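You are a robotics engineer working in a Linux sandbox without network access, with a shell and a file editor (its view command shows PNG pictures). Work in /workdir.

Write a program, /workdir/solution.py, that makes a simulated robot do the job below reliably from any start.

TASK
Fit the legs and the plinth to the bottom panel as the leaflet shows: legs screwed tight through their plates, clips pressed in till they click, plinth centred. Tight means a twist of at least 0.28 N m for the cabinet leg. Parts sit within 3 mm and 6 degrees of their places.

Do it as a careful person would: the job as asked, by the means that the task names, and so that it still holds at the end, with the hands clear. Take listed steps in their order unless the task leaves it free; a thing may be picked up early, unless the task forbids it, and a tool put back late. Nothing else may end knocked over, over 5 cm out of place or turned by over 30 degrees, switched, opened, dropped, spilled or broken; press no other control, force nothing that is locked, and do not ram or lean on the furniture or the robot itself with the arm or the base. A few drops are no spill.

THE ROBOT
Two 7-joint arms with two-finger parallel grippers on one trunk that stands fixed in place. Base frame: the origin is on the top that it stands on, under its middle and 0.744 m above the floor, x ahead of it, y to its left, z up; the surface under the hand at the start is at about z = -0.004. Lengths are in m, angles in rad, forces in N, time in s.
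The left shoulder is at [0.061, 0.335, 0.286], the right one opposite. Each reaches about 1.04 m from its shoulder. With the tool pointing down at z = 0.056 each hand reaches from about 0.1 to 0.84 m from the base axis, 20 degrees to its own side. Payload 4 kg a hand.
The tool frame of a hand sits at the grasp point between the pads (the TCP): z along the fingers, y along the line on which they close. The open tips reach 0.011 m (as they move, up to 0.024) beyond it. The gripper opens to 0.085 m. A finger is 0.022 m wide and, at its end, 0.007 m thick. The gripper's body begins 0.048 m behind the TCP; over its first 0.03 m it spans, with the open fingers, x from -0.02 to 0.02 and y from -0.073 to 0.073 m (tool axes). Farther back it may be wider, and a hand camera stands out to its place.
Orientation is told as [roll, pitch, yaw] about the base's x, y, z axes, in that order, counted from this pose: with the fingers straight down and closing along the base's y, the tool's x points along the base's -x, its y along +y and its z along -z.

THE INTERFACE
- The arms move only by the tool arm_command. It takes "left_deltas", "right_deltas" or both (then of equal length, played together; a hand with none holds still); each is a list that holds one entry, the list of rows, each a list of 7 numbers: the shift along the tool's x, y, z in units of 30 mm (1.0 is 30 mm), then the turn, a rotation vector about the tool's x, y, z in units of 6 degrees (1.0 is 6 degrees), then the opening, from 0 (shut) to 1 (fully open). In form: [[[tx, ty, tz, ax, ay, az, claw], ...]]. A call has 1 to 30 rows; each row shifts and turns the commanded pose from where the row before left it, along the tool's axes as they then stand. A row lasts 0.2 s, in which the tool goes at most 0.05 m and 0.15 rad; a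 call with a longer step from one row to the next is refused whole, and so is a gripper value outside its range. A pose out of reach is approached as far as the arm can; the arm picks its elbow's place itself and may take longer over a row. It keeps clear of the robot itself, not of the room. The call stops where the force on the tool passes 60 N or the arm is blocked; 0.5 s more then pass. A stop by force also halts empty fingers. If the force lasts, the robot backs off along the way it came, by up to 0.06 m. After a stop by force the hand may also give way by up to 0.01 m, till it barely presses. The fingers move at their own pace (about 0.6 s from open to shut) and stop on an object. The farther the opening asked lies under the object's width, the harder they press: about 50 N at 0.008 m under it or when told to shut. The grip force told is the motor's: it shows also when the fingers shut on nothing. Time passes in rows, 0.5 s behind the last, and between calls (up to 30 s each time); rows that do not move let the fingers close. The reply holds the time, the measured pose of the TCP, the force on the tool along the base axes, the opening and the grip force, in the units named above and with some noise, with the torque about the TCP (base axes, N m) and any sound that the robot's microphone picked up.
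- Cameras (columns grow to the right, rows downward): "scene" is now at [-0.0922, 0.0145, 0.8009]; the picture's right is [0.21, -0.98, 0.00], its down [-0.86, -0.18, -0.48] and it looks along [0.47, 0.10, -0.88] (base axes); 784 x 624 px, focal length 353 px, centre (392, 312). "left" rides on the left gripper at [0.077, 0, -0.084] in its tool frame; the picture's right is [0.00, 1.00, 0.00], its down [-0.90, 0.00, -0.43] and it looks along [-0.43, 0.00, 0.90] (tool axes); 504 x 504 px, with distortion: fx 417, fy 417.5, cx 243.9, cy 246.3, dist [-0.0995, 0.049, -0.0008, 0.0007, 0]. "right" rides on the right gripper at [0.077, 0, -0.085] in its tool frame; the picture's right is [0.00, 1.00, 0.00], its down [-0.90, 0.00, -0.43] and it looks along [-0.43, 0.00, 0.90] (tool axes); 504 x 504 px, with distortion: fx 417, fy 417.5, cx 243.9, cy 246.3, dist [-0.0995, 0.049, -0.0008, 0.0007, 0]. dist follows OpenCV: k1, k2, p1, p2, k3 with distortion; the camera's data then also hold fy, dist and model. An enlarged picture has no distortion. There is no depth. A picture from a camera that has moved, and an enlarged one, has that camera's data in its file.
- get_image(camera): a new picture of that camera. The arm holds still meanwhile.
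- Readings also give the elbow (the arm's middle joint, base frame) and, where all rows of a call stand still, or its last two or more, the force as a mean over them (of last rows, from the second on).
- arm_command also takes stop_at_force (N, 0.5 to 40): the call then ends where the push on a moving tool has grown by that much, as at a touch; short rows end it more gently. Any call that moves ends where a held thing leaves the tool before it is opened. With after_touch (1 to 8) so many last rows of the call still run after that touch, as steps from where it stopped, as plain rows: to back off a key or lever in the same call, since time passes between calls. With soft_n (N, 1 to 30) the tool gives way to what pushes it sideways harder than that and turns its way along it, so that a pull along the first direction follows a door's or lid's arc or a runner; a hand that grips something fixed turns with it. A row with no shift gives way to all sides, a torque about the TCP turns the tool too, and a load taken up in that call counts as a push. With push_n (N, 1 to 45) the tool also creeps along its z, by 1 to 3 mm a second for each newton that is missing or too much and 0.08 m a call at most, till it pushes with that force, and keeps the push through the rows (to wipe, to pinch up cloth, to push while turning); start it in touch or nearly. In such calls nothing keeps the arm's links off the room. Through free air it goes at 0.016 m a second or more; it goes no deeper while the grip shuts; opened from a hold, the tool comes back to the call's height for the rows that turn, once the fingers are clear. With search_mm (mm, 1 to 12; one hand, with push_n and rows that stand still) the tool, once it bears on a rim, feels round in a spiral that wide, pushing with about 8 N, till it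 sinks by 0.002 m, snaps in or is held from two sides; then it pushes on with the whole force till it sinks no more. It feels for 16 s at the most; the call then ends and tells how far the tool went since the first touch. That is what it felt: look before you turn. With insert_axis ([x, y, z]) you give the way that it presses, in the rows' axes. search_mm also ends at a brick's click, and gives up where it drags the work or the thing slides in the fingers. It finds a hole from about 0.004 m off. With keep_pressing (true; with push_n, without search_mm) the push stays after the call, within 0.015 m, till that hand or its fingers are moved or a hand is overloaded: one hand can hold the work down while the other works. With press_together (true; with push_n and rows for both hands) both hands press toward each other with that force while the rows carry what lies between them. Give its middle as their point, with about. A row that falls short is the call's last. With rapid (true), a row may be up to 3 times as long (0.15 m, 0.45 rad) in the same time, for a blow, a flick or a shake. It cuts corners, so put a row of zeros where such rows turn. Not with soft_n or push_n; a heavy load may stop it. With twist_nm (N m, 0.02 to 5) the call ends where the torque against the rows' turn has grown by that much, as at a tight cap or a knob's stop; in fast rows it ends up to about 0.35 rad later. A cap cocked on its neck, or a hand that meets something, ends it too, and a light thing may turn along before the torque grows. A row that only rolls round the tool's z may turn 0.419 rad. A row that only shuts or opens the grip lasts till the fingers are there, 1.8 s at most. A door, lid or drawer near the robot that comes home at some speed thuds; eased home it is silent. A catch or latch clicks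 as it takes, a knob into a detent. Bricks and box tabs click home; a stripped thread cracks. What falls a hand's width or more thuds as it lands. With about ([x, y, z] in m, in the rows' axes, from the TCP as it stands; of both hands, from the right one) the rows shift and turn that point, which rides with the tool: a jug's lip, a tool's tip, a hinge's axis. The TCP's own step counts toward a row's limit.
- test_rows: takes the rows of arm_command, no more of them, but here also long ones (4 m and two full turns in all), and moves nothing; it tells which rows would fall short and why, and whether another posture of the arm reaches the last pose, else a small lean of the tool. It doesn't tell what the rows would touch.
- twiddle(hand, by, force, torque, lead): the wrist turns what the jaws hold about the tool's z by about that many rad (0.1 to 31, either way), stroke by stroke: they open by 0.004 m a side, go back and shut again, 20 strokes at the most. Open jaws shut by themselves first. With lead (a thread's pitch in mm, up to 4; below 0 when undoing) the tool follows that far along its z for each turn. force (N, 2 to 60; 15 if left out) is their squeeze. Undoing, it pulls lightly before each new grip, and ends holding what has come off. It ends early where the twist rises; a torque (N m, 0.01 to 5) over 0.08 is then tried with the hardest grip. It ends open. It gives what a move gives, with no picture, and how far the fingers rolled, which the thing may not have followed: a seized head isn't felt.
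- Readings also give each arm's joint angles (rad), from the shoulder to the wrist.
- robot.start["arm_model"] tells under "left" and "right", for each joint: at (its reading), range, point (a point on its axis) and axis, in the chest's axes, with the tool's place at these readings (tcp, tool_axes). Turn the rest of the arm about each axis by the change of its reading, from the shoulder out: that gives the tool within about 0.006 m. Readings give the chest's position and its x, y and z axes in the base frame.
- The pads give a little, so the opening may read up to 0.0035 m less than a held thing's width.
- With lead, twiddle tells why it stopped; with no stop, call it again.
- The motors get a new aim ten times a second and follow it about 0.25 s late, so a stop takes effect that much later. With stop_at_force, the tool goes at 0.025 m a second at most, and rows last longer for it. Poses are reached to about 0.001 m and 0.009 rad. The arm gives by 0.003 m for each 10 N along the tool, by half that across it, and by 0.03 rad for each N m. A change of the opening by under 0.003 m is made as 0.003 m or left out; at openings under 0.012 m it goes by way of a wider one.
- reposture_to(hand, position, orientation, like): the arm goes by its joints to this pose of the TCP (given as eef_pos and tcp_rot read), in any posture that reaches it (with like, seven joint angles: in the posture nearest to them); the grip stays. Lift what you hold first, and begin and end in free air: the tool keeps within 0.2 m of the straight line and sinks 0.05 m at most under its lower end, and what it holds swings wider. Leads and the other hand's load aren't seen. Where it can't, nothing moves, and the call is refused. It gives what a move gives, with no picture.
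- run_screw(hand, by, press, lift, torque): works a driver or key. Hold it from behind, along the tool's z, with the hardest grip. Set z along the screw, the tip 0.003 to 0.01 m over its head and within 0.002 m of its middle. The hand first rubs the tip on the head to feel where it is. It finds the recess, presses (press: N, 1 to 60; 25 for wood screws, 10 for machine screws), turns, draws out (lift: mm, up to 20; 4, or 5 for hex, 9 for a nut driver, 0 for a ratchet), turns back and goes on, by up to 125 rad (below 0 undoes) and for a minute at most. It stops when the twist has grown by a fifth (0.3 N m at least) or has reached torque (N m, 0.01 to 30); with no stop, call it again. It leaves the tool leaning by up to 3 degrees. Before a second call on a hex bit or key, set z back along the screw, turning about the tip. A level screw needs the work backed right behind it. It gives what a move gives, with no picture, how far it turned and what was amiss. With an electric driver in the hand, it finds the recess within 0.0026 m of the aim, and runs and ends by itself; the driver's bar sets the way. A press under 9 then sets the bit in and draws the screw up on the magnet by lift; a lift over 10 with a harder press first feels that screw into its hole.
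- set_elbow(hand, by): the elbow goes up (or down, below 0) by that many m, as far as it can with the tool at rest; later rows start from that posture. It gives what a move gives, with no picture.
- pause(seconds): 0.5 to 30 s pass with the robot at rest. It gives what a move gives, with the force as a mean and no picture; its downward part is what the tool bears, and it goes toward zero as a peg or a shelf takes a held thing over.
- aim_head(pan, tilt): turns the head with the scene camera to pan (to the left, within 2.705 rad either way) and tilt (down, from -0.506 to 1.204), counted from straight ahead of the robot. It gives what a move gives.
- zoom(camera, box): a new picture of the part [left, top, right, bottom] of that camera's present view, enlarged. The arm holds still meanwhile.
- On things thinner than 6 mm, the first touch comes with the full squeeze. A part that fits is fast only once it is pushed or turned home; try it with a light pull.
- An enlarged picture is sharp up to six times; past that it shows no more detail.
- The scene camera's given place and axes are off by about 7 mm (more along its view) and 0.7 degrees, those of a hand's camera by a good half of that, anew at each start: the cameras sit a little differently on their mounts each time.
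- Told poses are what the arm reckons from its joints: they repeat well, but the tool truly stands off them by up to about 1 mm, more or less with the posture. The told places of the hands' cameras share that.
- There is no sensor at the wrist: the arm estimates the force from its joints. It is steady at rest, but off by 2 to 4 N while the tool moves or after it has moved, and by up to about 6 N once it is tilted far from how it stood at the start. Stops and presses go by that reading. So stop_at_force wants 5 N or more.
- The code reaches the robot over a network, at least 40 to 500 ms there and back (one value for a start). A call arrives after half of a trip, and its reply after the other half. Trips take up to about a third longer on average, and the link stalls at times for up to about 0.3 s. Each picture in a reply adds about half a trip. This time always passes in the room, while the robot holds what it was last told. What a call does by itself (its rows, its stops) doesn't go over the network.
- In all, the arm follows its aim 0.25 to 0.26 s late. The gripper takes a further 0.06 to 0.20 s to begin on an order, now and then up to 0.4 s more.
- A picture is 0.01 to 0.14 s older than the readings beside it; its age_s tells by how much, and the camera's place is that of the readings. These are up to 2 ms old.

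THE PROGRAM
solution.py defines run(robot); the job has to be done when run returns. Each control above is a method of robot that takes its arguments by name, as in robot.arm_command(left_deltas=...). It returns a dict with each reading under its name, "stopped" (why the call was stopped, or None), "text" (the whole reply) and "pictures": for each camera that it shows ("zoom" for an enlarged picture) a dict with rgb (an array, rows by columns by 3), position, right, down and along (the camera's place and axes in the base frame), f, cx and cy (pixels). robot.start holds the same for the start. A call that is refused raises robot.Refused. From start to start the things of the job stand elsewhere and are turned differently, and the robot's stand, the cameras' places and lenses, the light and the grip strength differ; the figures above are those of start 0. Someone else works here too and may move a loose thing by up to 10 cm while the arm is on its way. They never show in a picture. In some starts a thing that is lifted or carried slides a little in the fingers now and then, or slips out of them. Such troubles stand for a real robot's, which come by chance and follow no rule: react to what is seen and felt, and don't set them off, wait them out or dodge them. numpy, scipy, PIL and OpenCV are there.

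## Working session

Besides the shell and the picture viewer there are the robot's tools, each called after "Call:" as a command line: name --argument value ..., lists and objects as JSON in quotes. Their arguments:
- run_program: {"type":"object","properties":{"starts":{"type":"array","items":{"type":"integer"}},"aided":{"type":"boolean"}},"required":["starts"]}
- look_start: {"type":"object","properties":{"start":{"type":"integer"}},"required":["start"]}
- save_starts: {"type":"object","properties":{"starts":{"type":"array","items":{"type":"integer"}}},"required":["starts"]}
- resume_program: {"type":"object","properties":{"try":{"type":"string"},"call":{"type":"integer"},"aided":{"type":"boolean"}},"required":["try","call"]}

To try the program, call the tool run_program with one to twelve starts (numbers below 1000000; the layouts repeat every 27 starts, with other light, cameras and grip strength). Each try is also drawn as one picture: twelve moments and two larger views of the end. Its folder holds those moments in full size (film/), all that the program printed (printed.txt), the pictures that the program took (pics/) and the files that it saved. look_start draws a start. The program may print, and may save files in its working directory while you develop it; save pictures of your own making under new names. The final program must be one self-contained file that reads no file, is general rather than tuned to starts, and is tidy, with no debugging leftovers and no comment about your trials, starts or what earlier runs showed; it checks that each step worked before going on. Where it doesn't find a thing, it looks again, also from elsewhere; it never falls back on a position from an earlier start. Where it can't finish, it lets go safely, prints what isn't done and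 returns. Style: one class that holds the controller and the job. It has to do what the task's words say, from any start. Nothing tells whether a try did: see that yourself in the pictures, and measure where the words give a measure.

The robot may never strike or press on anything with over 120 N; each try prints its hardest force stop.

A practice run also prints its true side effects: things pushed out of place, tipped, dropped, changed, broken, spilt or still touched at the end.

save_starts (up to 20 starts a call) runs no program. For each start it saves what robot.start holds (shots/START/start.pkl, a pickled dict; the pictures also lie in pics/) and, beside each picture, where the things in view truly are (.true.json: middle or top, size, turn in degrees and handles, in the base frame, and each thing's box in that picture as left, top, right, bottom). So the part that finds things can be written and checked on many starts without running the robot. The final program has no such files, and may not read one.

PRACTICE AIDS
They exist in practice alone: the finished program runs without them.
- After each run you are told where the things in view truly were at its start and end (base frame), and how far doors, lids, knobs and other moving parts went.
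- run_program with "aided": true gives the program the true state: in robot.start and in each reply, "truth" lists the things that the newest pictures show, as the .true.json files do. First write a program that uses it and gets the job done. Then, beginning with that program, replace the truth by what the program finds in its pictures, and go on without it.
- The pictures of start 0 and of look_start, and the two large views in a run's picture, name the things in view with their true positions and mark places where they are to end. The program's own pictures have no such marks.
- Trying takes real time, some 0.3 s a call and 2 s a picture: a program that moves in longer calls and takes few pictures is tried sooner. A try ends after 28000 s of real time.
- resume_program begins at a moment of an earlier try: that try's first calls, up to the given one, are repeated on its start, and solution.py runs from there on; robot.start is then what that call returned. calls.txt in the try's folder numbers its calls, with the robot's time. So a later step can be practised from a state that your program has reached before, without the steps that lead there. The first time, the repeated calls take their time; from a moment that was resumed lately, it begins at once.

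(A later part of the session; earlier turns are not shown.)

```bash
cd /workdir && cat src/d_room.py src/e_arm.py src/g_grasps.py
```

```text
# ---------------------------------------------------------------- the room

BENCH_DEPTH = 0.8
TALLEST = 0.28
LEAFLET_SLOPE = 1.9
CELL = 0.0025
MAP_CORNER = np.array([-0.5, -1.25])
MAP_SIZE = (680, 1000)
LEVELS = np.array([6, 10, 14, 16, 19, 22, 25, 28, 32, 36, 40, 44, 52, 64, 82, 92, 104, 125, 155, 195, 240, 280]) * 1e-3


def cell_of(points):
    index = np.floor((points[..., :2] - MAP_CORNER) / CELL).astype(int).clip(0, np.subtract(MAP_SIZE, 1))
    return index[..., 0], index[..., 1]


def cells_round(low, high):
    """The slices of the height map that cover a box, and the middles of their cells."""
    (i0, j0), (i1, j1) = cell_of(low), cell_of(high)
    return np.s_[i0:i1 + 1, j0:j1 + 1], (np.moveaxis(np.mgrid[i0:i1 + 1, j0:j1 + 1], 0, -1) + 0.5) * CELL + MAP_CORNER


def stamp(heights, shape, pose):
    """Raise the height map to the top of a shape."""
    for corners, planes in zip(shape.pieces, shape.solids):
        corners, planes = apply(pose, corners), planes @ inverse(pose)
        box, middles = cells_round(corners.min(0), corners.max(0))
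        rate = np.where(np.abs(planes[:, 2]) < 1e-6, 1e-6, planes[:, 2])
        at = -(middles @ planes[:, :2].T + planes[:, 3]) / rate
        top, bottom = at[..., rate > 0].min(-1), at[..., rate < 0].max(-1)
        heights[box] = np.maximum(heights[box], np.where(top >= bottom, top, 0))


def distance_field(heights):
    """For each cell and level, how far (mm) it is to the nearest thing that stands so high."""
    limits = (LEVELS + np.r_[0.003, LEVELS[:-1]]) / 2
    slices = [cv2.convertScaleAbs(cv2.distanceTransform((heights < limit).astype(np.uint8), cv2.DIST_L2, 5).clip(0, 100),
                                  alpha=CELL * 1e3) for limit in limits]
    return cv2.merge(slices)


def field_gap(field, balls):
    """The gap between each ball, its height counted from the bench, and the things in the height map."""
    aside = (field[cell_of(balls)].astype(np.float32) * 1e-3 - CELL / 2).clip(0)
    above = (balls[..., 2:3] - LEVELS).astype(np.float32).clip(0)
    return np.sqrt((aside ** 2 + above ** 2).min(-1)) - balls[..., 3]


def find_bench(views):
    """The bench is a reddish strip: the way toward the wall, and how far along it its two edges lie."""
    cell = 0.006
    xs, ys = np.meshgrid(np.arange(-0.6, 1.3, cell), np.arange(-1.3, 1.3, cell), indexing="ij")
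    ground = np.stack([xs, ys, 0 * xs], -1)
    slope, count = np.zeros(xs.shape + (2,)), np.zeros(xs.shape)
    for view in views:
        pixels = project(view, ground)
        seen = cv2.erode(in_sight(view, pixels).astype(np.uint8), np.ones((7, 7))) > 0
        warmth = cv2.GaussianBlur(sample(cv2.GaussianBlur(view.colour, (0, 0), 1), pixels) @ [0, 1, 0.25], (0, 0), 1)
        slope += np.stack(np.gradient(warmth), -1) * seen[..., None]
        count += seen
    slope /= np.maximum(count, 1)[..., None]
    strong = length(slope) > 0.006
    spots, rising, weight = ground[strong], unit(slope[strong]), np.minimum(length(slope[strong]) / 0.02, 1)
    marks = np.arange(-0.5, 1.0, cell)
    options = []
    for angle in np.radians(np.arange(-80, 80, 0.5)):
        way = np.array([np.cos(angle), np.sin(angle), 0])
        agree = rising @ way[:2]
        votes = np.histogram(spots @ way, marks, weights=weight * np.sign(agree) * (np.abs(agree) > 0.95))[0]
        votes = np.convolve(votes, [1, 2, 3, 2, 1], "same")
        middle = marks[:-1] + cell / 2
        depth = middle[None] - middle[:, None]
        score = np.sqrt(votes.clip(0))[:, None] + np.sqrt((-votes).clip(0))[None]
        score *= (np.abs(depth - BENCH_DEPTH) < 0.035) & (middle[:, None] < 0.05)
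        front, back = np.unravel_index(score.argmax(), score.shape)
        options.append((score.max(), angle, middle[front], middle[back]))
    _, angle, front, back = max(options)
    return SimpleNamespace(way=turn(Z, angle)[:3, 0], along=turn(Z, angle)[:3, 1], front=front, back=back)


def smooth_costs(costs, image):
    """Semi-global matching: each pixel's costs, plus those of the cheapest ways to it along its row and column."""
    total = np.zeros_like(costs)
    for order, step in itertools.product(((0, 1, 2), (1, 0, 2)), (1, -1)):
        lines, sums, shades = (array.transpose(order)[::step] for array in (costs, total, image))
        jumps = (30 + 330 * np.exp(-length(np.diff(shades, axis=0)) / 0.05)).astype(np.int16)[..., None]
        way = lines[0].copy()
        for line, result, jump in zip(lines[1:], sums[1:], jumps):
            way -= way.min(1, keepdims=True)
            near = cv2.erode(way, np.ones((1, 3), np.uint8))
            way = line + np.minimum(np.minimum(way, near + 14), jump)
            result += way
    return total


def stereo_heights(views, levels):
    """For each pixel of the first view, at half size: the level where the views agree best, and if that is sure."""
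    def warp(view, height):
        lens = np.array([[view.f, 0, view.centre[0] - 0.5], [0, view.f, view.centre[1] - 0.5], [0, 0, 2]])
        return lens @ (inverse(view.pose) @ shift(height * Z))[:3, [0, 1, 3]]

    def features(view):
        small = scaled(cv2.GaussianBlur(view.colour, (0, 0), 1.0), 0.5)
        slopes = [cv2.Sobel(small[..., 0], cv2.CV_32F, k, 1 - k, scale=0.25) for k in (1, 0)]
        blind = cv2.dilate(view.blind, np.ones((5, 5)))[::2, ::2] > 0
        layers = [12 * slope / (np.abs(slope) + 0.025) + 40 * slope for slope in slopes] + [90 * small[..., 1], 50 * small[..., 2]]
        return small, np.where(blind[..., None], np.float32(1e4), cv2.merge(layers))

    (image, first), *others = map(features, views)
    costs, shared = [], []
    for height in levels:
        back = np.linalg.inv(warp(views[0], height))
        apart = np.array([cv2.transform(cv2.absdiff(first, cv2.warpPerspective(
            layers, warp(view, height) @ back, first.shape[1::-1], flags=cv2.INTER_LINEAR | cv2.WARP_INVERSE_MAP,
            borderValue=(1e4,) * 4)), np.ones((1, 4))) for view, (_, layers) in zip(views[1:], others)])
        valid = (apart < 500) & (first[..., 0] < 500)
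        apart = np.where(valid, np.minimum(apart, 36), np.float32(9))
        costs.append(cv2.blur(apart.min(0) + apart.mean(0), (3, 3)).astype(np.int16))
        shared.append(valid.any(0))
    costs = np.stack(costs, -1)
    best = cv2.medianBlur(smooth_costs(costs, image).argmin(2).astype(np.uint8), 3)
    rows, columns = np.indices(best.shape)
    sure = np.array(shared)[best, rows, columns] & shared[0] & (cv2.blur(costs[rows, columns, best], (5, 5)) < 36)
    rough = cv2.morphologyEx(image[..., 0], cv2.MORPH_GRADIENT, np.ones((3, 3))) > 0.12
    rough = cv2.dilate((rough & sure).astype(np.uint8), np.ones((7, 7))) > 0
    sure &= cv2.filterSpeckles(np.where(sure, best.astype(np.int16), -9), -9, 40, 2)[0] >= 0
    return levels[best], sure, rough


def scan_points(views, bench):
    """The points of the surfaces that three views from near one another show."""
    eye = place_of(views[0].pose)[2]
    levels = eye - 1 / np.arange(1 / (eye + 0.022), 1 / max(eye - TALLEST, 0.45 * eye), 0.012 / eye)
    heights, sure, rough = stereo_heights(views, levels)
    pixels = np.moveaxis(np.indices(heights.shape)[::-1], 0, -1) * 2 + 0.5
    depth = back_project(views[0], pixels, 0) @ bench.way
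    sure &= (depth > bench.front + 0.01) & (rough | (depth < bench.back - 0.03))
    return back_project(views[0], pixels, heights)[sure]


def height_map(points, bench, things):
    """How high each cell is filled by other than the known things; a wide unseen area counts as high."""
    heights = np.full(MAP_SIZE, -1, np.float32)
    np.maximum.at(heights, cell_of(points), np.where(points[:, 2] > 0.024, points[:, 2], 0))
    away, nearest = distance_transform_edt(heights < 0, CELL, return_indices=True)
    heights = cv2.medianBlur(heights[tuple(nearest)], 5)
    modelled = np.zeros_like(heights)
    for thing in things:
        stamp(modelled, SHAPES[thing.kind], shift(0.03 * Z) @ thing.pose)
    heights[heights < cv2.dilate(modelled, np.ones((21, 21)))] = 0
    middles = cells_round(-9 * (X + Y), 9 * (X + Y))[1]
    depth, along = middles @ bench.way[:2], middles @ bench.along[:2]
    _, labels, sizes, _ = cv2.connectedComponentsWithStats((heights > 0).astype(np.uint8))
    heights[sizes[labels, cv2.CC_STAT_AREA] * CELL ** 2 < 0.004] = 0
    for label in np.unique(labels[(np.abs(heights - 0.09) < 0.02) & (depth > bench.back - 0.22)]):
        # A leaflet leans on toward the wall, also where its top was out of sight.
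        face = (labels == label) & (heights > 0.04) & (heights < 0.12)
        foot = np.median((depth - heights / LEAFLET_SLOPE)[face & (depth < np.percentile(depth[face], 10) + 0.07)])
        first, last = np.percentile(along[face], (0.5, 99.5))
        wedge = (along > first - 0.01) & (along < last + 0.01)
        heights = np.maximum(heights, wedge * (depth - foot + 0.008) * LEAFLET_SLOPE)
    return (np.maximum(heights, 3 * (away - 0.07)).clip(0, TALLEST) * (depth > bench.front)).astype(np.float32)


# ---------------------------------------------------------------- the arms

FINGER_TIPS = [0, 2, 24, 26]


def other_hand(hand):
    return HANDS[hand == "left"]


def make_arm(model, chest):
    """The arm's joint axes and tool pose with all joints at zero, where it stands straight up."""
    pose, points, axes = chest, [], []
    for at, point, axis in zip(model["at"], np.array(model["point"]), unit(np.array(model["axis"]))):
        points.append(place_of(pose, point))
        axes.append(pose[:3, :3] @ axis)
        pose = pose @ shift(point) @ turn(axis, -at) @ shift(-point)
    tool = shift(model["tcp"])
    tool[:3, :3] = Rotation.from_matrix(np.transpose(model["tool_axes"])).as_matrix()
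    low, high = np.transpose(model["range"])
    return SimpleNamespace(points=np.array(points), axes=np.array(axes), tool=pose @ tool, low=low, high=high,
                           sense=np.sign(np.sum(axes, 1)))


def forward(arm, angles):
    """For postures (n, 7): the joints' places (n, 7, 3) and the tool's poses (n, 4, 4)."""
    pose, places = np.tile(np.eye(4), (len(angles), 1, 1)), []
    for point, axis, angle in zip(arm.points, arm.axes, np.transpose(angles)):
        places.append(place_of(pose, point))
        pose = pose @ (shift(point) @ turn(axis, angle) @ shift(-point))
    return np.stack(places, 1), pose @ arm.tool


def solve_posture(arm, poses, swing):
    """Postures for tool poses (n, 4, 4), the elbow swung aside from its top by swing; and their room to the limits."""
    shoulder, elbow, wrist = arm.points[[1, 3, 5], 2]
    upper, fore = elbow - shoulder, wrist - elbow
    span = place_of(poses, (0, 0, wrist - arm.tool[2, 3])) - [*arm.points[0, :2], shoulder]
    far, way = length(span), unit(span)
    bend = np.arccos(((far ** 2 - upper ** 2 - fore ** 2) / (2 * upper * fore)).clip(-1, 1))
    rise = np.arctan2(fore * np.sin(bend), upper + fore * np.cos(bend))[:, None]
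    top = unit(Z - way * way[:, 2:])
    swing = np.broadcast_to(swing, far.shape)[:, None]
    up = np.cos(rise) * way + np.sin(rise) * (np.cos(swing) * top + np.sin(swing) * np.cross(way, top))
    out = span - upper * up
    lean = np.where(((out - up * (out * up).sum(1, keepdims=True))[:, :2] * up[:, :2]).sum(1) >= 0, 1, -1)
    q1, q2 = heading(up * lean[:, None]), lean * np.arccos(up[:, 2].clip(-1, 1))
    frame = (turn(Z, q1) @ turn(Y, q2))[:, :3, :3]
    q3 = heading(np.einsum("nji,nj->ni", frame, out))
    frame = frame @ (turn(Z, q3) @ turn(Y, bend))[:, :3, :3]
    rest = np.swapaxes(frame, 1, 2) @ poses[:, :3, :3] @ arm.tool[:3, :3].T
    flip = np.where(np.abs(heading(rest[:, :, 2])) < 2.0, 1, -1)
    q5, q6 = heading(rest[:, :, 2] * flip[:, None]), flip * np.arccos(rest[:, 2, 2].clip(-1, 1))
    q7 = np.arctan2(flip * rest[:, 2, 1], -flip * rest[:, 2, 0])
    angles = np.stack([q1, q2, q3, bend, q5, q6, q7], 1) * arm.sense
    return angles, np.minimum(np.minimum(angles - arm.low, arm.high - angles).min(1), bend - 0.2)


def hand_balls(opening):
    """Balls (x, y, z, radius) in the tool's frame that fill the fingers, the gripper, its cameras and the wrist."""
    y, z = opening * 500, finger_reach(opening) * 1e3
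    half = [(x, y + 3.3, z - back, 4) for x, back in ((-6, 4), (0, 4), (6, 4), (-7.3, 9), (7.3, 9), (-7.3, 15),
                                                      (7.3, 15), (-7.3, 23), (7.3, 23), (-7.3, 32), (7.3, 32))]
    half += [(0, y + 7, z - 19, 7.5), (0, y + 8, z - 29, 9)]
    half += [(x, y + 11, z - 46, 13) for x in (-7, 7)] + [(x, y / 2 + 12, z / 2 - 57, 14) for x in (-7, 7)]
    half += [(0, y + 20, z - 53, 11), (0, 0.6 * y + 40, z / 2 - 57, 12), (0, 0.3 * y + 53, -76, 16), (0, 42, -88, 20)]
    half += [(0, 20, -75, 26), (81, 10, -92, 27), (58, 25, -168, 28)]
    middle = [(0, 0, -105, 39), (0, 0, -135, 42), (45, 0, -120, 25), (0, 0, -170, 48), (0, 0, -215, 48),
              (0, 0, -260, 52), (0, 0, -310, 62)]
    return np.vstack([half, np.multiply(half, [1, -1, 1, 1]), middle]) * 1e-3


def carried_balls(balls, poses):
    centres = apply(poses, balls[:, :3])
    return np.concatenate([centres, np.broadcast_to(balls[:, 3:], centres.shape[:-1] + (1,))], -1)


def link_balls(places):
    """Balls (n, m, 4) that fill the upper arm and the forearm."""
    balls = []
    for a, b, parts in ((1, 3, ((0.2, 62), (0.4, 52), (0.6, 52), (0.8, 62), (1, 75))),
                        (3, 5, ((0.2, 62), (0.4, 52), (0.6, 48), (0.8, 52)))):
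        for share, radius in parts:
            balls.append(np.c_[places[:, a] + share * (places[:, b] - places[:, a]), np.full(len(places), radius * 1e-3)])
    return np.stack(balls, 1)


def column_balls(arm, above=0.0):
    """Balls that fill the column on which the arm stands, and so much room above it."""
    x, y, top = *arm.points[0, :2], arm.points[1, 2]
    return np.array([(x, y, z, 0.052) for z in np.arange(0, top - 0.05, 0.03)]
                    + [(x, y, top + z, 0.072) for z in np.arange(0, above + 0.01, 0.05)])


MAST_BALLS = np.vstack([np.linspace((-0.015, 0, 0.12, 0.035), (-0.19, 0, 0.75, 0.06), 20),
                        [(0, 0, 0.015, 0.055), (0.035, 0, 0.07, 0.04), (-0.04, 0, 0.08, 0.05), (-0.1, 0, 0.8, 0.15)]])


def ball_gap(balls, others):
    """The least gap between each set of balls (n, m, 4) and the other balls (k, 4)."""
    flat = balls.reshape(-1, 4)
    square = (flat[:, :3] ** 2).sum(1)[:, None] - 2 * flat[:, :3] @ others[:, :3].T + (others[:, :3] ** 2).sum(1)
    return ((np.sqrt(square.clip(0)) - others[:, 3]).min(1) - flat[:, 3]).reshape(balls.shape[:2]).min(1)


# ---------------------------------------------------------------- grasps and seats

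def make_grasps(rows):
    """Grasps from rows of: the point gripped (mm), the jaws' bearing, the tilt about them, width, cost, fit for fitting."""
    points, *rest = zip(*rows)
    bearing, tilt, width, cost, final = map(np.array, rest)
    back = (0.009 - finger_reach(width * 1e-3))[:, None] * Z
    poses = shift(np.array(points) * 1e-3) @ turn(Z, np.radians(bearing)) @ turn(Y, np.radians(tilt)) @ FINGERS_DOWN @ shift(back)
    return SimpleNamespace(pose=poses, width=width * 1e-3, cost=cost, final=final)


# A positive tilt leans the hand so that its camera is on top.
GRASPS = {
    "plate": make_grasps(
        [((0, 0, 13.3 + 4 * np.cos(np.radians(tilt)) + 6 * abs(np.sin(np.radians(tilt)))), bearing, tilt, 34,
          abs(tilt - 10) / 60 + 0.8 * max(np.cos(np.radians(bearing)) + 0.3, 0), True)
         for bearing in range(0, 360, 15) for tilt in (-30, -15, 0, 15, 30, 45, 60)]),
    "leg": make_grasps(
        [((0, 0, 57), 0, tilt, 41.4, abs(tilt + 35) / 100, -50 <= tilt <= -10) for tilt in range(-130, 131, 10)]
        + [((0, 0, 22), 0, tilt, 30, 1.5, False) for tilt in (-120, -90, -60, 60, 90, 120, 140)]
        + [((0, 0, -14), 0, tilt, 7.8, 2.5, False) for tilt in (-120, -90, 90, 120, 140)]),
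    "clip": make_grasps(
        [((0, out * np.sin(np.radians(tilt)), 12 + out * np.cos(np.radians(tilt))), 90, tilt, 34,
          out / 10 + 0.5 * (tilt < 0), -45 <= tilt <= 65) for tilt in range(-180, 180, 10) for out in (3, 6.5, 10)]
        + [((out * np.sin(np.radians(tilt)), 0, 12 + out * np.cos(np.radians(tilt))), 0, tilt, 19,
            out / 10 + 0.5 * (tilt < 0), -45 <= tilt <= 65) for tilt in range(-180, 180, 10) for out in (3, 10)]),
    "plinth": make_grasps(
        [((x, 0, 60), 0, tilt, 10, abs(x) / 60 + abs(tilt) / 40, True)
         for x in (-60, -30, 0, 30, 60) for tilt in (-30, -15, 0, 15, 30, 45)]),
}
TWISTS = make_grasps([((0, 0, 52), 0, tilt, 41.4, abs(tilt) / 12, True) for tilt in (0, -10, 10, -20, 20, 30)])
PRESSES = make_grasps([((0, 0, 34.5 + abs(tilt) / 6), bearing, tilt, 0, abs(bearing - 90) / 60 + abs(tilt) / 8, True)
                       for bearing in (45, 70, 90, 110, 135) for tilt in (0, -8, 8, -16, 16, 24)])
SAME_WAYS = {"plate": turn(Z, [0]), "leg": turn(Z, np.arange(24) * np.pi / 12),
             "clip": turn(Z, [0, np.pi]), "plinth": turn(Z, [0, np.pi])}
SEATS = {"plate": shift(SOCKETS) @ turn(Z, np.pi * (SOCKETS[:, 0] < 0)), "leg": shift(SOCKETS + 0.02 * Z),
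         "clip": shift(CLIP_SEATS), "plinth": shift([CLIP_SEATS.mean(0) + 0.004 * Z])}
# How far a part goes into its seat, and how far it still stands out before it is made fast.
DEPTH = {"plate": 0.008, "leg": 0.032, "clip": 0.007, "plinth": 0.02}
PROUD = {"plate": 0.0, "leg": 0.004, "clip": 0.001, "plinth": 0.0}
# The offsets from its seat at which a part is tried, one after the other.
AROUND = shift(lathe([(0.0015, 0), (0.003, 0)], sides=6))
MISSES = {"plate": [*turn(Z, [0, 0, 0.05, -0.05]), *AROUND[:6]], "leg": [*turn(Z, [0, 0]), *AROUND],
          "clip": [*turn(Z, [0, 0]), *AROUND], "plinth": shift(np.outer([0, 1, -1, 2, -2, 3, -3, 4, -4], 0.0007 * Y))}


def lifted(tools, height):
    """The tool poses, raised along the way up between the jaws."""
    jaws = tools[..., :3, 1]
    return shift(height * unit(Z - jaws * jaws[..., 2:])) @ tools


def rolled_level(pose):
    """A leg's pose, turned about its own axis till its y is level."""
    return pose @ turn(Z, np.arctan2(pose[2, 1], pose[2, 0]))
```

```bash
cd /workdir && cat src/f_find.py
```

```text
# ---------------------------------------------------------------- finding things

LEVEL = ((0.02, 0.02, 0.02), (1e-4, 1e-4, 0.4))
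SLIDING = ((0.004, 0.004, 1e-5), (1e-4, 1e-4, 0.04))
NEARLY = ((0.002, 0.002, 0.002), (0.04, 0.04, 0.04))
SHOVES = shift(grid(0.0041, 0.0041, 0, step=0.004))
SLIPS = np.vstack([shift(grid(0.0061, 0, 0.0061, step=0.003)), turn(Y, [-0.5, -0.3, -0.12, 0.12, 0.3, 0.5])])
RESTING = {
    "plate": [turn(X, 0), turn(X, 0.44), turn(X, -0.44), turn(Y, -0.44)],
    "leg": [turn(Y, 1.45), turn(Y, 1.75), turn(Y, 0), turn(Y, np.pi)],
    "clip": [turn(X, np.pi / 2), turn(Y, np.pi / 2), turn(X, np.pi), turn(X, 0), turn(X, 1.9), turn(X, 0.8)],
}


def make_thing(kind, pose, merit=1.0, share=1.0):
    """A thing on the bench. Once it is put in, seat is its pose in the panel's frame; once it holds, it is fast."""
    return SimpleNamespace(kind=kind, pose=pose, share=share, merit=merit, seat=None, fast=False, tries=0)


def slack_in(frame, shifts, turns):
    """The slack for fitting a pose, from how far it may shift and turn along the axes that it is given in."""
    axes = np.kron(np.eye(2), frame[:3, :3])
    return axes.T @ np.diag(np.r_[shifts, turns] ** -2.0) @ axes


def middle_of(shape):
    return (shape.corners.min(0) + shape.corners.max(0)) / 2


def middle(thing):
    return place_of(thing.pose, middle_of(SHAPES[thing.kind]))


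def seen_share(view, shape, pose):
    return in_sight(view, project(view, apply(pose, shape.skin))).mean()


def find_board(kind, lying, views, points, bench, top, taken):
    """A box that lies on the bench, by the outline of its upper face in the views and the points at its height."""
    shape, cell = SHAPES[kind], 0.003
    corners = apply(lying, shape.corners)
    half, height = np.ptp(corners, axis=0)[:2] / 2, top + np.ptp(corners[:, 2])
    frame = (shift(points.mean(0) @ bench.along * bench.along + (bench.back - BENCH_DEPTH / 2) * bench.way + height * Z)
             @ turn(Z, heading(bench.way)) @ shift([-140 * cell, -270 * cell, 0]))
    spots = apply(frame, np.moveaxis(np.mgrid[:280, :540, :1], 0, -1)[:, :, 0] * cell)
    evidence, count = 0, 0.3
    for view in views:
        pixels = project(view, spots)
        seen = cv2.erode(in_sight(view, pixels).astype(np.float32), np.ones((5, 5)))
        evidence += seen * edge_maps(sample(cv2.GaussianBlur(view.colour, (0, 0), 1), pixels))
        count += seen
    local = apply(inverse(frame), points)
    filled = np.histogramdd(local, (np.arange(281) * cell, np.arange(541) * cell, (-0.016, 0.016, 0.035, 0.1)))[0]
    filled = cv2.blur((filled > 0).astype(np.float32), (13, 13))
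    evidence *= np.where(filled[..., 0] > 0.06, 1, 0.6) * (filled[..., 2] < 0.2) / count
    for thing in taken:
        local = apply(inverse(thing.pose), spots)[..., :2]
        evidence[:, (np.abs(local) < SHAPES[thing.kind].corners.max(0)[:2] + 0.005).all(-1)] = 0
    evidence = np.pad(evidence, ((0, 0), (66, 66), (66, 66)))
    rim = np.array([[(s, t), (1, 0)] if first else [(t, s), (0, 1)]
                    for first in (0, 1) for s in (-1, 1) for t in np.linspace(-0.95, 0.95, int(half[first] / 0.01) + 3)])
    best, yaws = np.zeros(spots.shape[:2]), np.zeros(spots.shape[:2])
    for yaw in np.arange(150) * np.pi / 150:
        axes = turn(Z, yaw)[:2, :2].T
        offsets = (rim[:, 0] * half @ axes / cell).round().astype(int) + 66
        score = sum(evidence[layer, i:i + best.shape[0], j:j + best.shape[1]]
                    for (i, j), layer in zip(offsets, direction_layers((rim[:, 1] @ axes)[:, ::-1]))) / len(rim)
        yaws, best = np.where(score > best, yaw, yaws), np.maximum(score, best)
    peak = np.unravel_index(best.argmax(), best.shape)
    upper = (corners.min(0) + corners.max(0)) / 2 + np.ptp(corners[:, 2]) / 2 * Z
    pose = shift(spots[peak]) @ turn(Z, yaws[peak] + heading(bench.way)) @ shift(-upper) @ lying
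    useful = sorted(views, key=lambda view: -seen_share(view, shape, pose))[:8]
    return make_thing(kind, fit_pose(shape, pose, useful, (6, 4, 3, 3), slack_in(pose, *LEVEL))[0], best.max())


def face_panel(pose, views):
    """The panel's pose, turned half round if the clips' holes are on its other side."""
    holes = np.array(PANEL_HOLES)[-4:, :3] * 1e-3
    poses, depth = pose @ turn(Z, [0, np.pi]), 0
    for view in views:
        dips = cv2.dilate(cv2.morphologyEx(view.colour[..., 0], cv2.MORPH_BLACKHAT, np.ones((9, 9))), np.ones((5, 5)))
        pixels = project(view, apply(poses, holes))
        depth += (sample(dips, pixels).clip(0, 0.3) * in_sight(view, pixels)).sum(1)
    return poses[depth.argmax()]


def colour_maps(view):
    """How well each pixel suits a dark, a red and a metal surface, against the bench's own colour."""
    bright, red, yellow = cv2.split(cv2.GaussianBlur(view.colour, (0, 0), 1.0))
    warm = (red + yellow > 0.35) & (view.blind == 0)
    bench = np.median(view.colour[warm][::7], axis=0) if warm.mean() > 0.03 else np.array([4.8, 0.35, 0.35])
    plain = ((0.62 - (red + yellow) / (bench[1] + bench[2])) / 0.25).clip(0, 1) * (red + yellow > -0.45)
    dark = ((bench[0] + 0.35 - bright) / 0.4).clip(0, 1)
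    ruddy = ((red - 0.6 * yellow - max(bench[1] - 0.6 * bench[2], 0.08) - 0.12) / 0.15).clip(0, 1)
    return np.array([plain * dark, ruddy, plain], np.float32)


def rate_part(shape, pose, views):
    """How well the pictures' colours suit a part in that pose, and cease to at its outline."""
    rates = []
    for view in views:
        eye = place_of(inverse(pose) @ view.pose)
        index = np.flatnonzero(((eye - shape.skin) * shape.outward).sum(1) > 0)
        index = index[~crossed(shape.solids, shape.skin[index], eye)]
        pixels = project(view, apply(pose, shape.skin[index]))
        index, pixels = index[in_sight(view, pixels)], pixels[in_sight(view, pixels)].round().astype(int)
        if len(index) > 20:
            inner = silhouette(view, shape, pose, 0.002)
            outer = silhouette(view, shape, pose, 0.007) & ~inner & (view.blind == 0)
            beyond = view.suits[shape.colour.min()][outer]
            rates.append(view.suits[shape.colour[index], pixels[:, 1], pixels[:, 0]].mean() - beyond.sum() / (len(beyond) + 1))
    return np.mean(rates) if rates else 0.0


def silhouette(view, shape, pose, margin):
    mask = np.zeros(view.blind.shape, np.uint8)
    width = int(2 * margin * view.f / length(place_of(pose) - place_of(view.pose))) + 1
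    for corners in shape.pieces:
        hull = cv2.convexHull(project(view, apply(pose, corners)).clip(-9999, 9999).round().astype(np.int32))
        cv2.fillConvexPoly(mask, hull, 1)
        cv2.polylines(mask, [hull], True, 1, min(width, 200))
    return mask > 0


def guess_poses(kind, view, spot, top):
    """The poses of a part at rest near the spot that suit one picture best, with their scores."""
    shape, reach, side = SHAPES[kind], 18, 75
    zoom = length(spot - place_of(view.pose)) / view.f / (0.0011 if kind == "clip" else 0.0019)
    centre = project(view, spot)
    pixels = centre + np.moveaxis(np.mgrid[-side:side + 1, -side:side + 1][::-1], 0, -1) / zoom
    blind = ~in_sight(view, pixels)
    maps = np.concatenate([edge_maps(sample(cv2.GaussianBlur(view.colour, (0, 0), 0.4 / zoom), pixels)),
                           [sample(suits, pixels) for suits in view.suits]])
    maps[:, blind] = 0.3
    windows = np.lib.stride_tricks.sliding_window_view(maps, (2 * reach + 1,) * 2, (1, 2))
    guesses = []
    for lying in RESTING[kind]:
        round_about = kind == "leg" and abs(lying[2, 2]) > 0.9
        found = []
        for yaw in np.linspace(0, 2 * np.pi, 1 if round_about else 40 if kind == "leg" else 24, endpoint=False):
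            pose = turn(Z, yaw) @ lying @ shift(-shape.skin.mean(0))
            height = top + 0.003 - apply(pose, shape.corners)[:, 2].min()
            placed = shift(back_project(view, centre, height)) @ pose
            eye = place_of(inverse(placed) @ view.pose)
            edges = visible_edges(shape, eye)[::2]
            skin = np.flatnonzero((unit(eye - shape.skin) * shape.outward).sum(1) > 0.3)[:50]
            at = project(view, apply(placed, np.vstack([shape.edge[edges], shape.skin[skin]])))
            along = project(view, apply(placed, shape.edge[edges] + shape.along[edges])) - at[:len(edges)]
            layers = np.r_[direction_layers(along[:, ::-1] * [1, -1]), 8 + shape.colour[skin]]
            column, row = (((at - centre) * zoom).round().astype(int) + side - reach).clip(0, 2 * (side - reach)).T
            weights = np.r_[np.full(len(edges), 1 / len(edges)), np.full(len(skin), 0.6 / len(skin))]
            scores = np.tensordot(weights.astype(np.float32), windows[layers, row, column], 1)
            offset = np.array(np.unravel_index(scores.argmax(), scores.shape))[::-1] - reach
            found.append((scores.max(), shift(back_project(view, centre + offset / zoom, height)) @ pose))
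        peaks = [found[k] for k in range(len(found)) if found[k][0] >= max(found[k - 1][0], found[(k + 1) % len(found)][0])]
        usual = 0.1 if lying is RESTING[kind][0] else 0
        guesses += [(score + usual, pose) for score, pose in sorted(peaks, key=lambda guess: -guess[0])[:2]]
    return sorted(guesses, key=lambda guess: -guess[0])


def settle_depth(shape, pose, views):
    """Slide a guess along the first view's line of sight to where the other views see the part."""
    sight = unit(place_of(views[0].pose) - place_of(pose))
    shifts = np.arange(-0.012, 0.05, 0.003)[:, None] * sight
    scores = -0.5 * length(shifts)
    for view in views[1:]:
        index, _, normals, _ = drawn_edges(shape, pose, view)
        if len(index) > 20:
            scores += score_shifts(view.edges, view.zoom, view, apply(pose, shape.edge[index]), direction_layers(normals), shifts)
    return shift(shifts[scores.argmax()]) @ pose


def fit_part(kind, pose, views, rough=4.0):
    shape = SHAPES[kind]
    pose, share = fit_pose(shape, pose, views, np.geomspace(rough, 0.8, 6))
    seen = min(1, 0.3 + np.mean([seen_share(view, shape, pose) for view in views]))
    return make_thing(kind, pose, (share + 0.5 * rate_part(shape, pose, views)) * seen, share)


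def refit(kind, pose, nudges, views, slack):
    """The best fit to close views, starting from the pose under each of the nudges; and its share of the edges."""
    def fit(guess, spans=(3, 2, 1.5, 1.5)):
        return fit_pose(SHAPES[kind], guess, views, spans, slack_in(guess, *slack))

    pose, share = fit(pose)
    for _ in range(3):
        best = max(map(fit, nudges @ pose), key=lambda found: found[1])
        if best[1] < share + 0.02:
            break
        pose, share = best
    return fit(pose, (1, 0.7, 0.6, 0.6))[0], share


def polish(part, views):
    """Fit the part again from poses round the one found, for as long as that gives a better fit."""
    for _ in range(3):
        pivot, sight = middle(part), unit(middle(part) - place_of(views[0].pose))
        nudges = [*turn(np.vstack([np.eye(3), -np.eye(3)]), np.full(6, 0.2)), shift(0.008 * sight), shift(-0.008 * sight)]
        best = max((fit_part(part.kind, shift(pivot) @ nudge @ shift(-pivot) @ part.pose, views, 3) for nudge in nudges),
                   key=lambda other: other.merit)
        if best.merit < part.merit + 0.015:
            break
        part = best
    return part


def prepare(views):
    for view in views:
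        view.zoom = min(1.0, place_of(view.pose)[2] / view.f / 0.0012)
        view.suits, view.edges = colour_maps(view), edge_maps(scaled(view.colour, view.zoom))


def part_near(kinds, spot, views, top, tries):
    guesses = sorted([(*guess, kind) for kind in kinds for guess in guess_poses(kind, views[0], spot, top)[:tries - 1]],
                     key=lambda guess: -guess[0])
    return max((fit_part(kind, settle_depth(SHAPES[kind], pose, views), views) for _, pose, kind in guesses[:tries]),
               key=lambda part: part.merit)


def find_parts(views, known, barred, top):
    """The small parts in a scan that are not yet known, but for where the height map barred hides the bench."""
    view, found = views[0], []
    pixels = np.moveaxis(np.indices(view.blind.shape)[::-1], 0, -1)[::4, ::4]
    hidden = sum(barred[cell_of(back_project(view, pixels, top + z))] > z for z in np.arange(0, 0.2, 0.03))
    free = (view.blind == 0) & (cv2.resize(hidden.astype(np.uint8), view.size) == 0)
    plain = view.suits[METAL]
    for thing in known:
        covered = silhouette(view, SHAPES[thing.kind], thing.pose, 0.005)
        if thing.kind == "panel" or "holder" in thing.kind:
            plain = np.where(covered, view.suits[DARK], plain)
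        elif thing.kind != "rest":
            free &= ~covered
    scale = view.f / (place_of(view.pose)[2] - top)
    for suits, kinds, width in ((view.suits[RED], ("clip",), 0.02), (plain, ("plate", "leg"), 0.034)):
        left = suits * free
        for _ in range(9):
            blobs = cv2.GaussianBlur(left, (0, 0), 0.35 * width * scale, borderType=cv2.BORDER_CONSTANT)
            _, most, _, pixel = cv2.minMaxLoc(blobs)
            if most < 0.33:
                break
            part = part_near(kinds, back_project(view, pixel, top + 0.02), views, top, 4)
            cv2.circle(left, pixel, int(0.7 * width * scale), 0, -1)
            if part.share > 0.3 and part.merit > 0.4:
                left[silhouette(view, SHAPES[part.kind], part.pose, 0.004)] = 0
                found.append(part)
    return found
# Notes (dev only)
Leaflet: 1 panel, 2 4x plates (tails outward, along panel's long axis), 3 4x legs, 4 2x clips, 5 plinth into clips.
Arms = Kinova Gen3 on table at (0.06,+-0.33); Robotiq 2F85. shots/N has start.pkl + truth for 27 layouts (23 has no truth).
```

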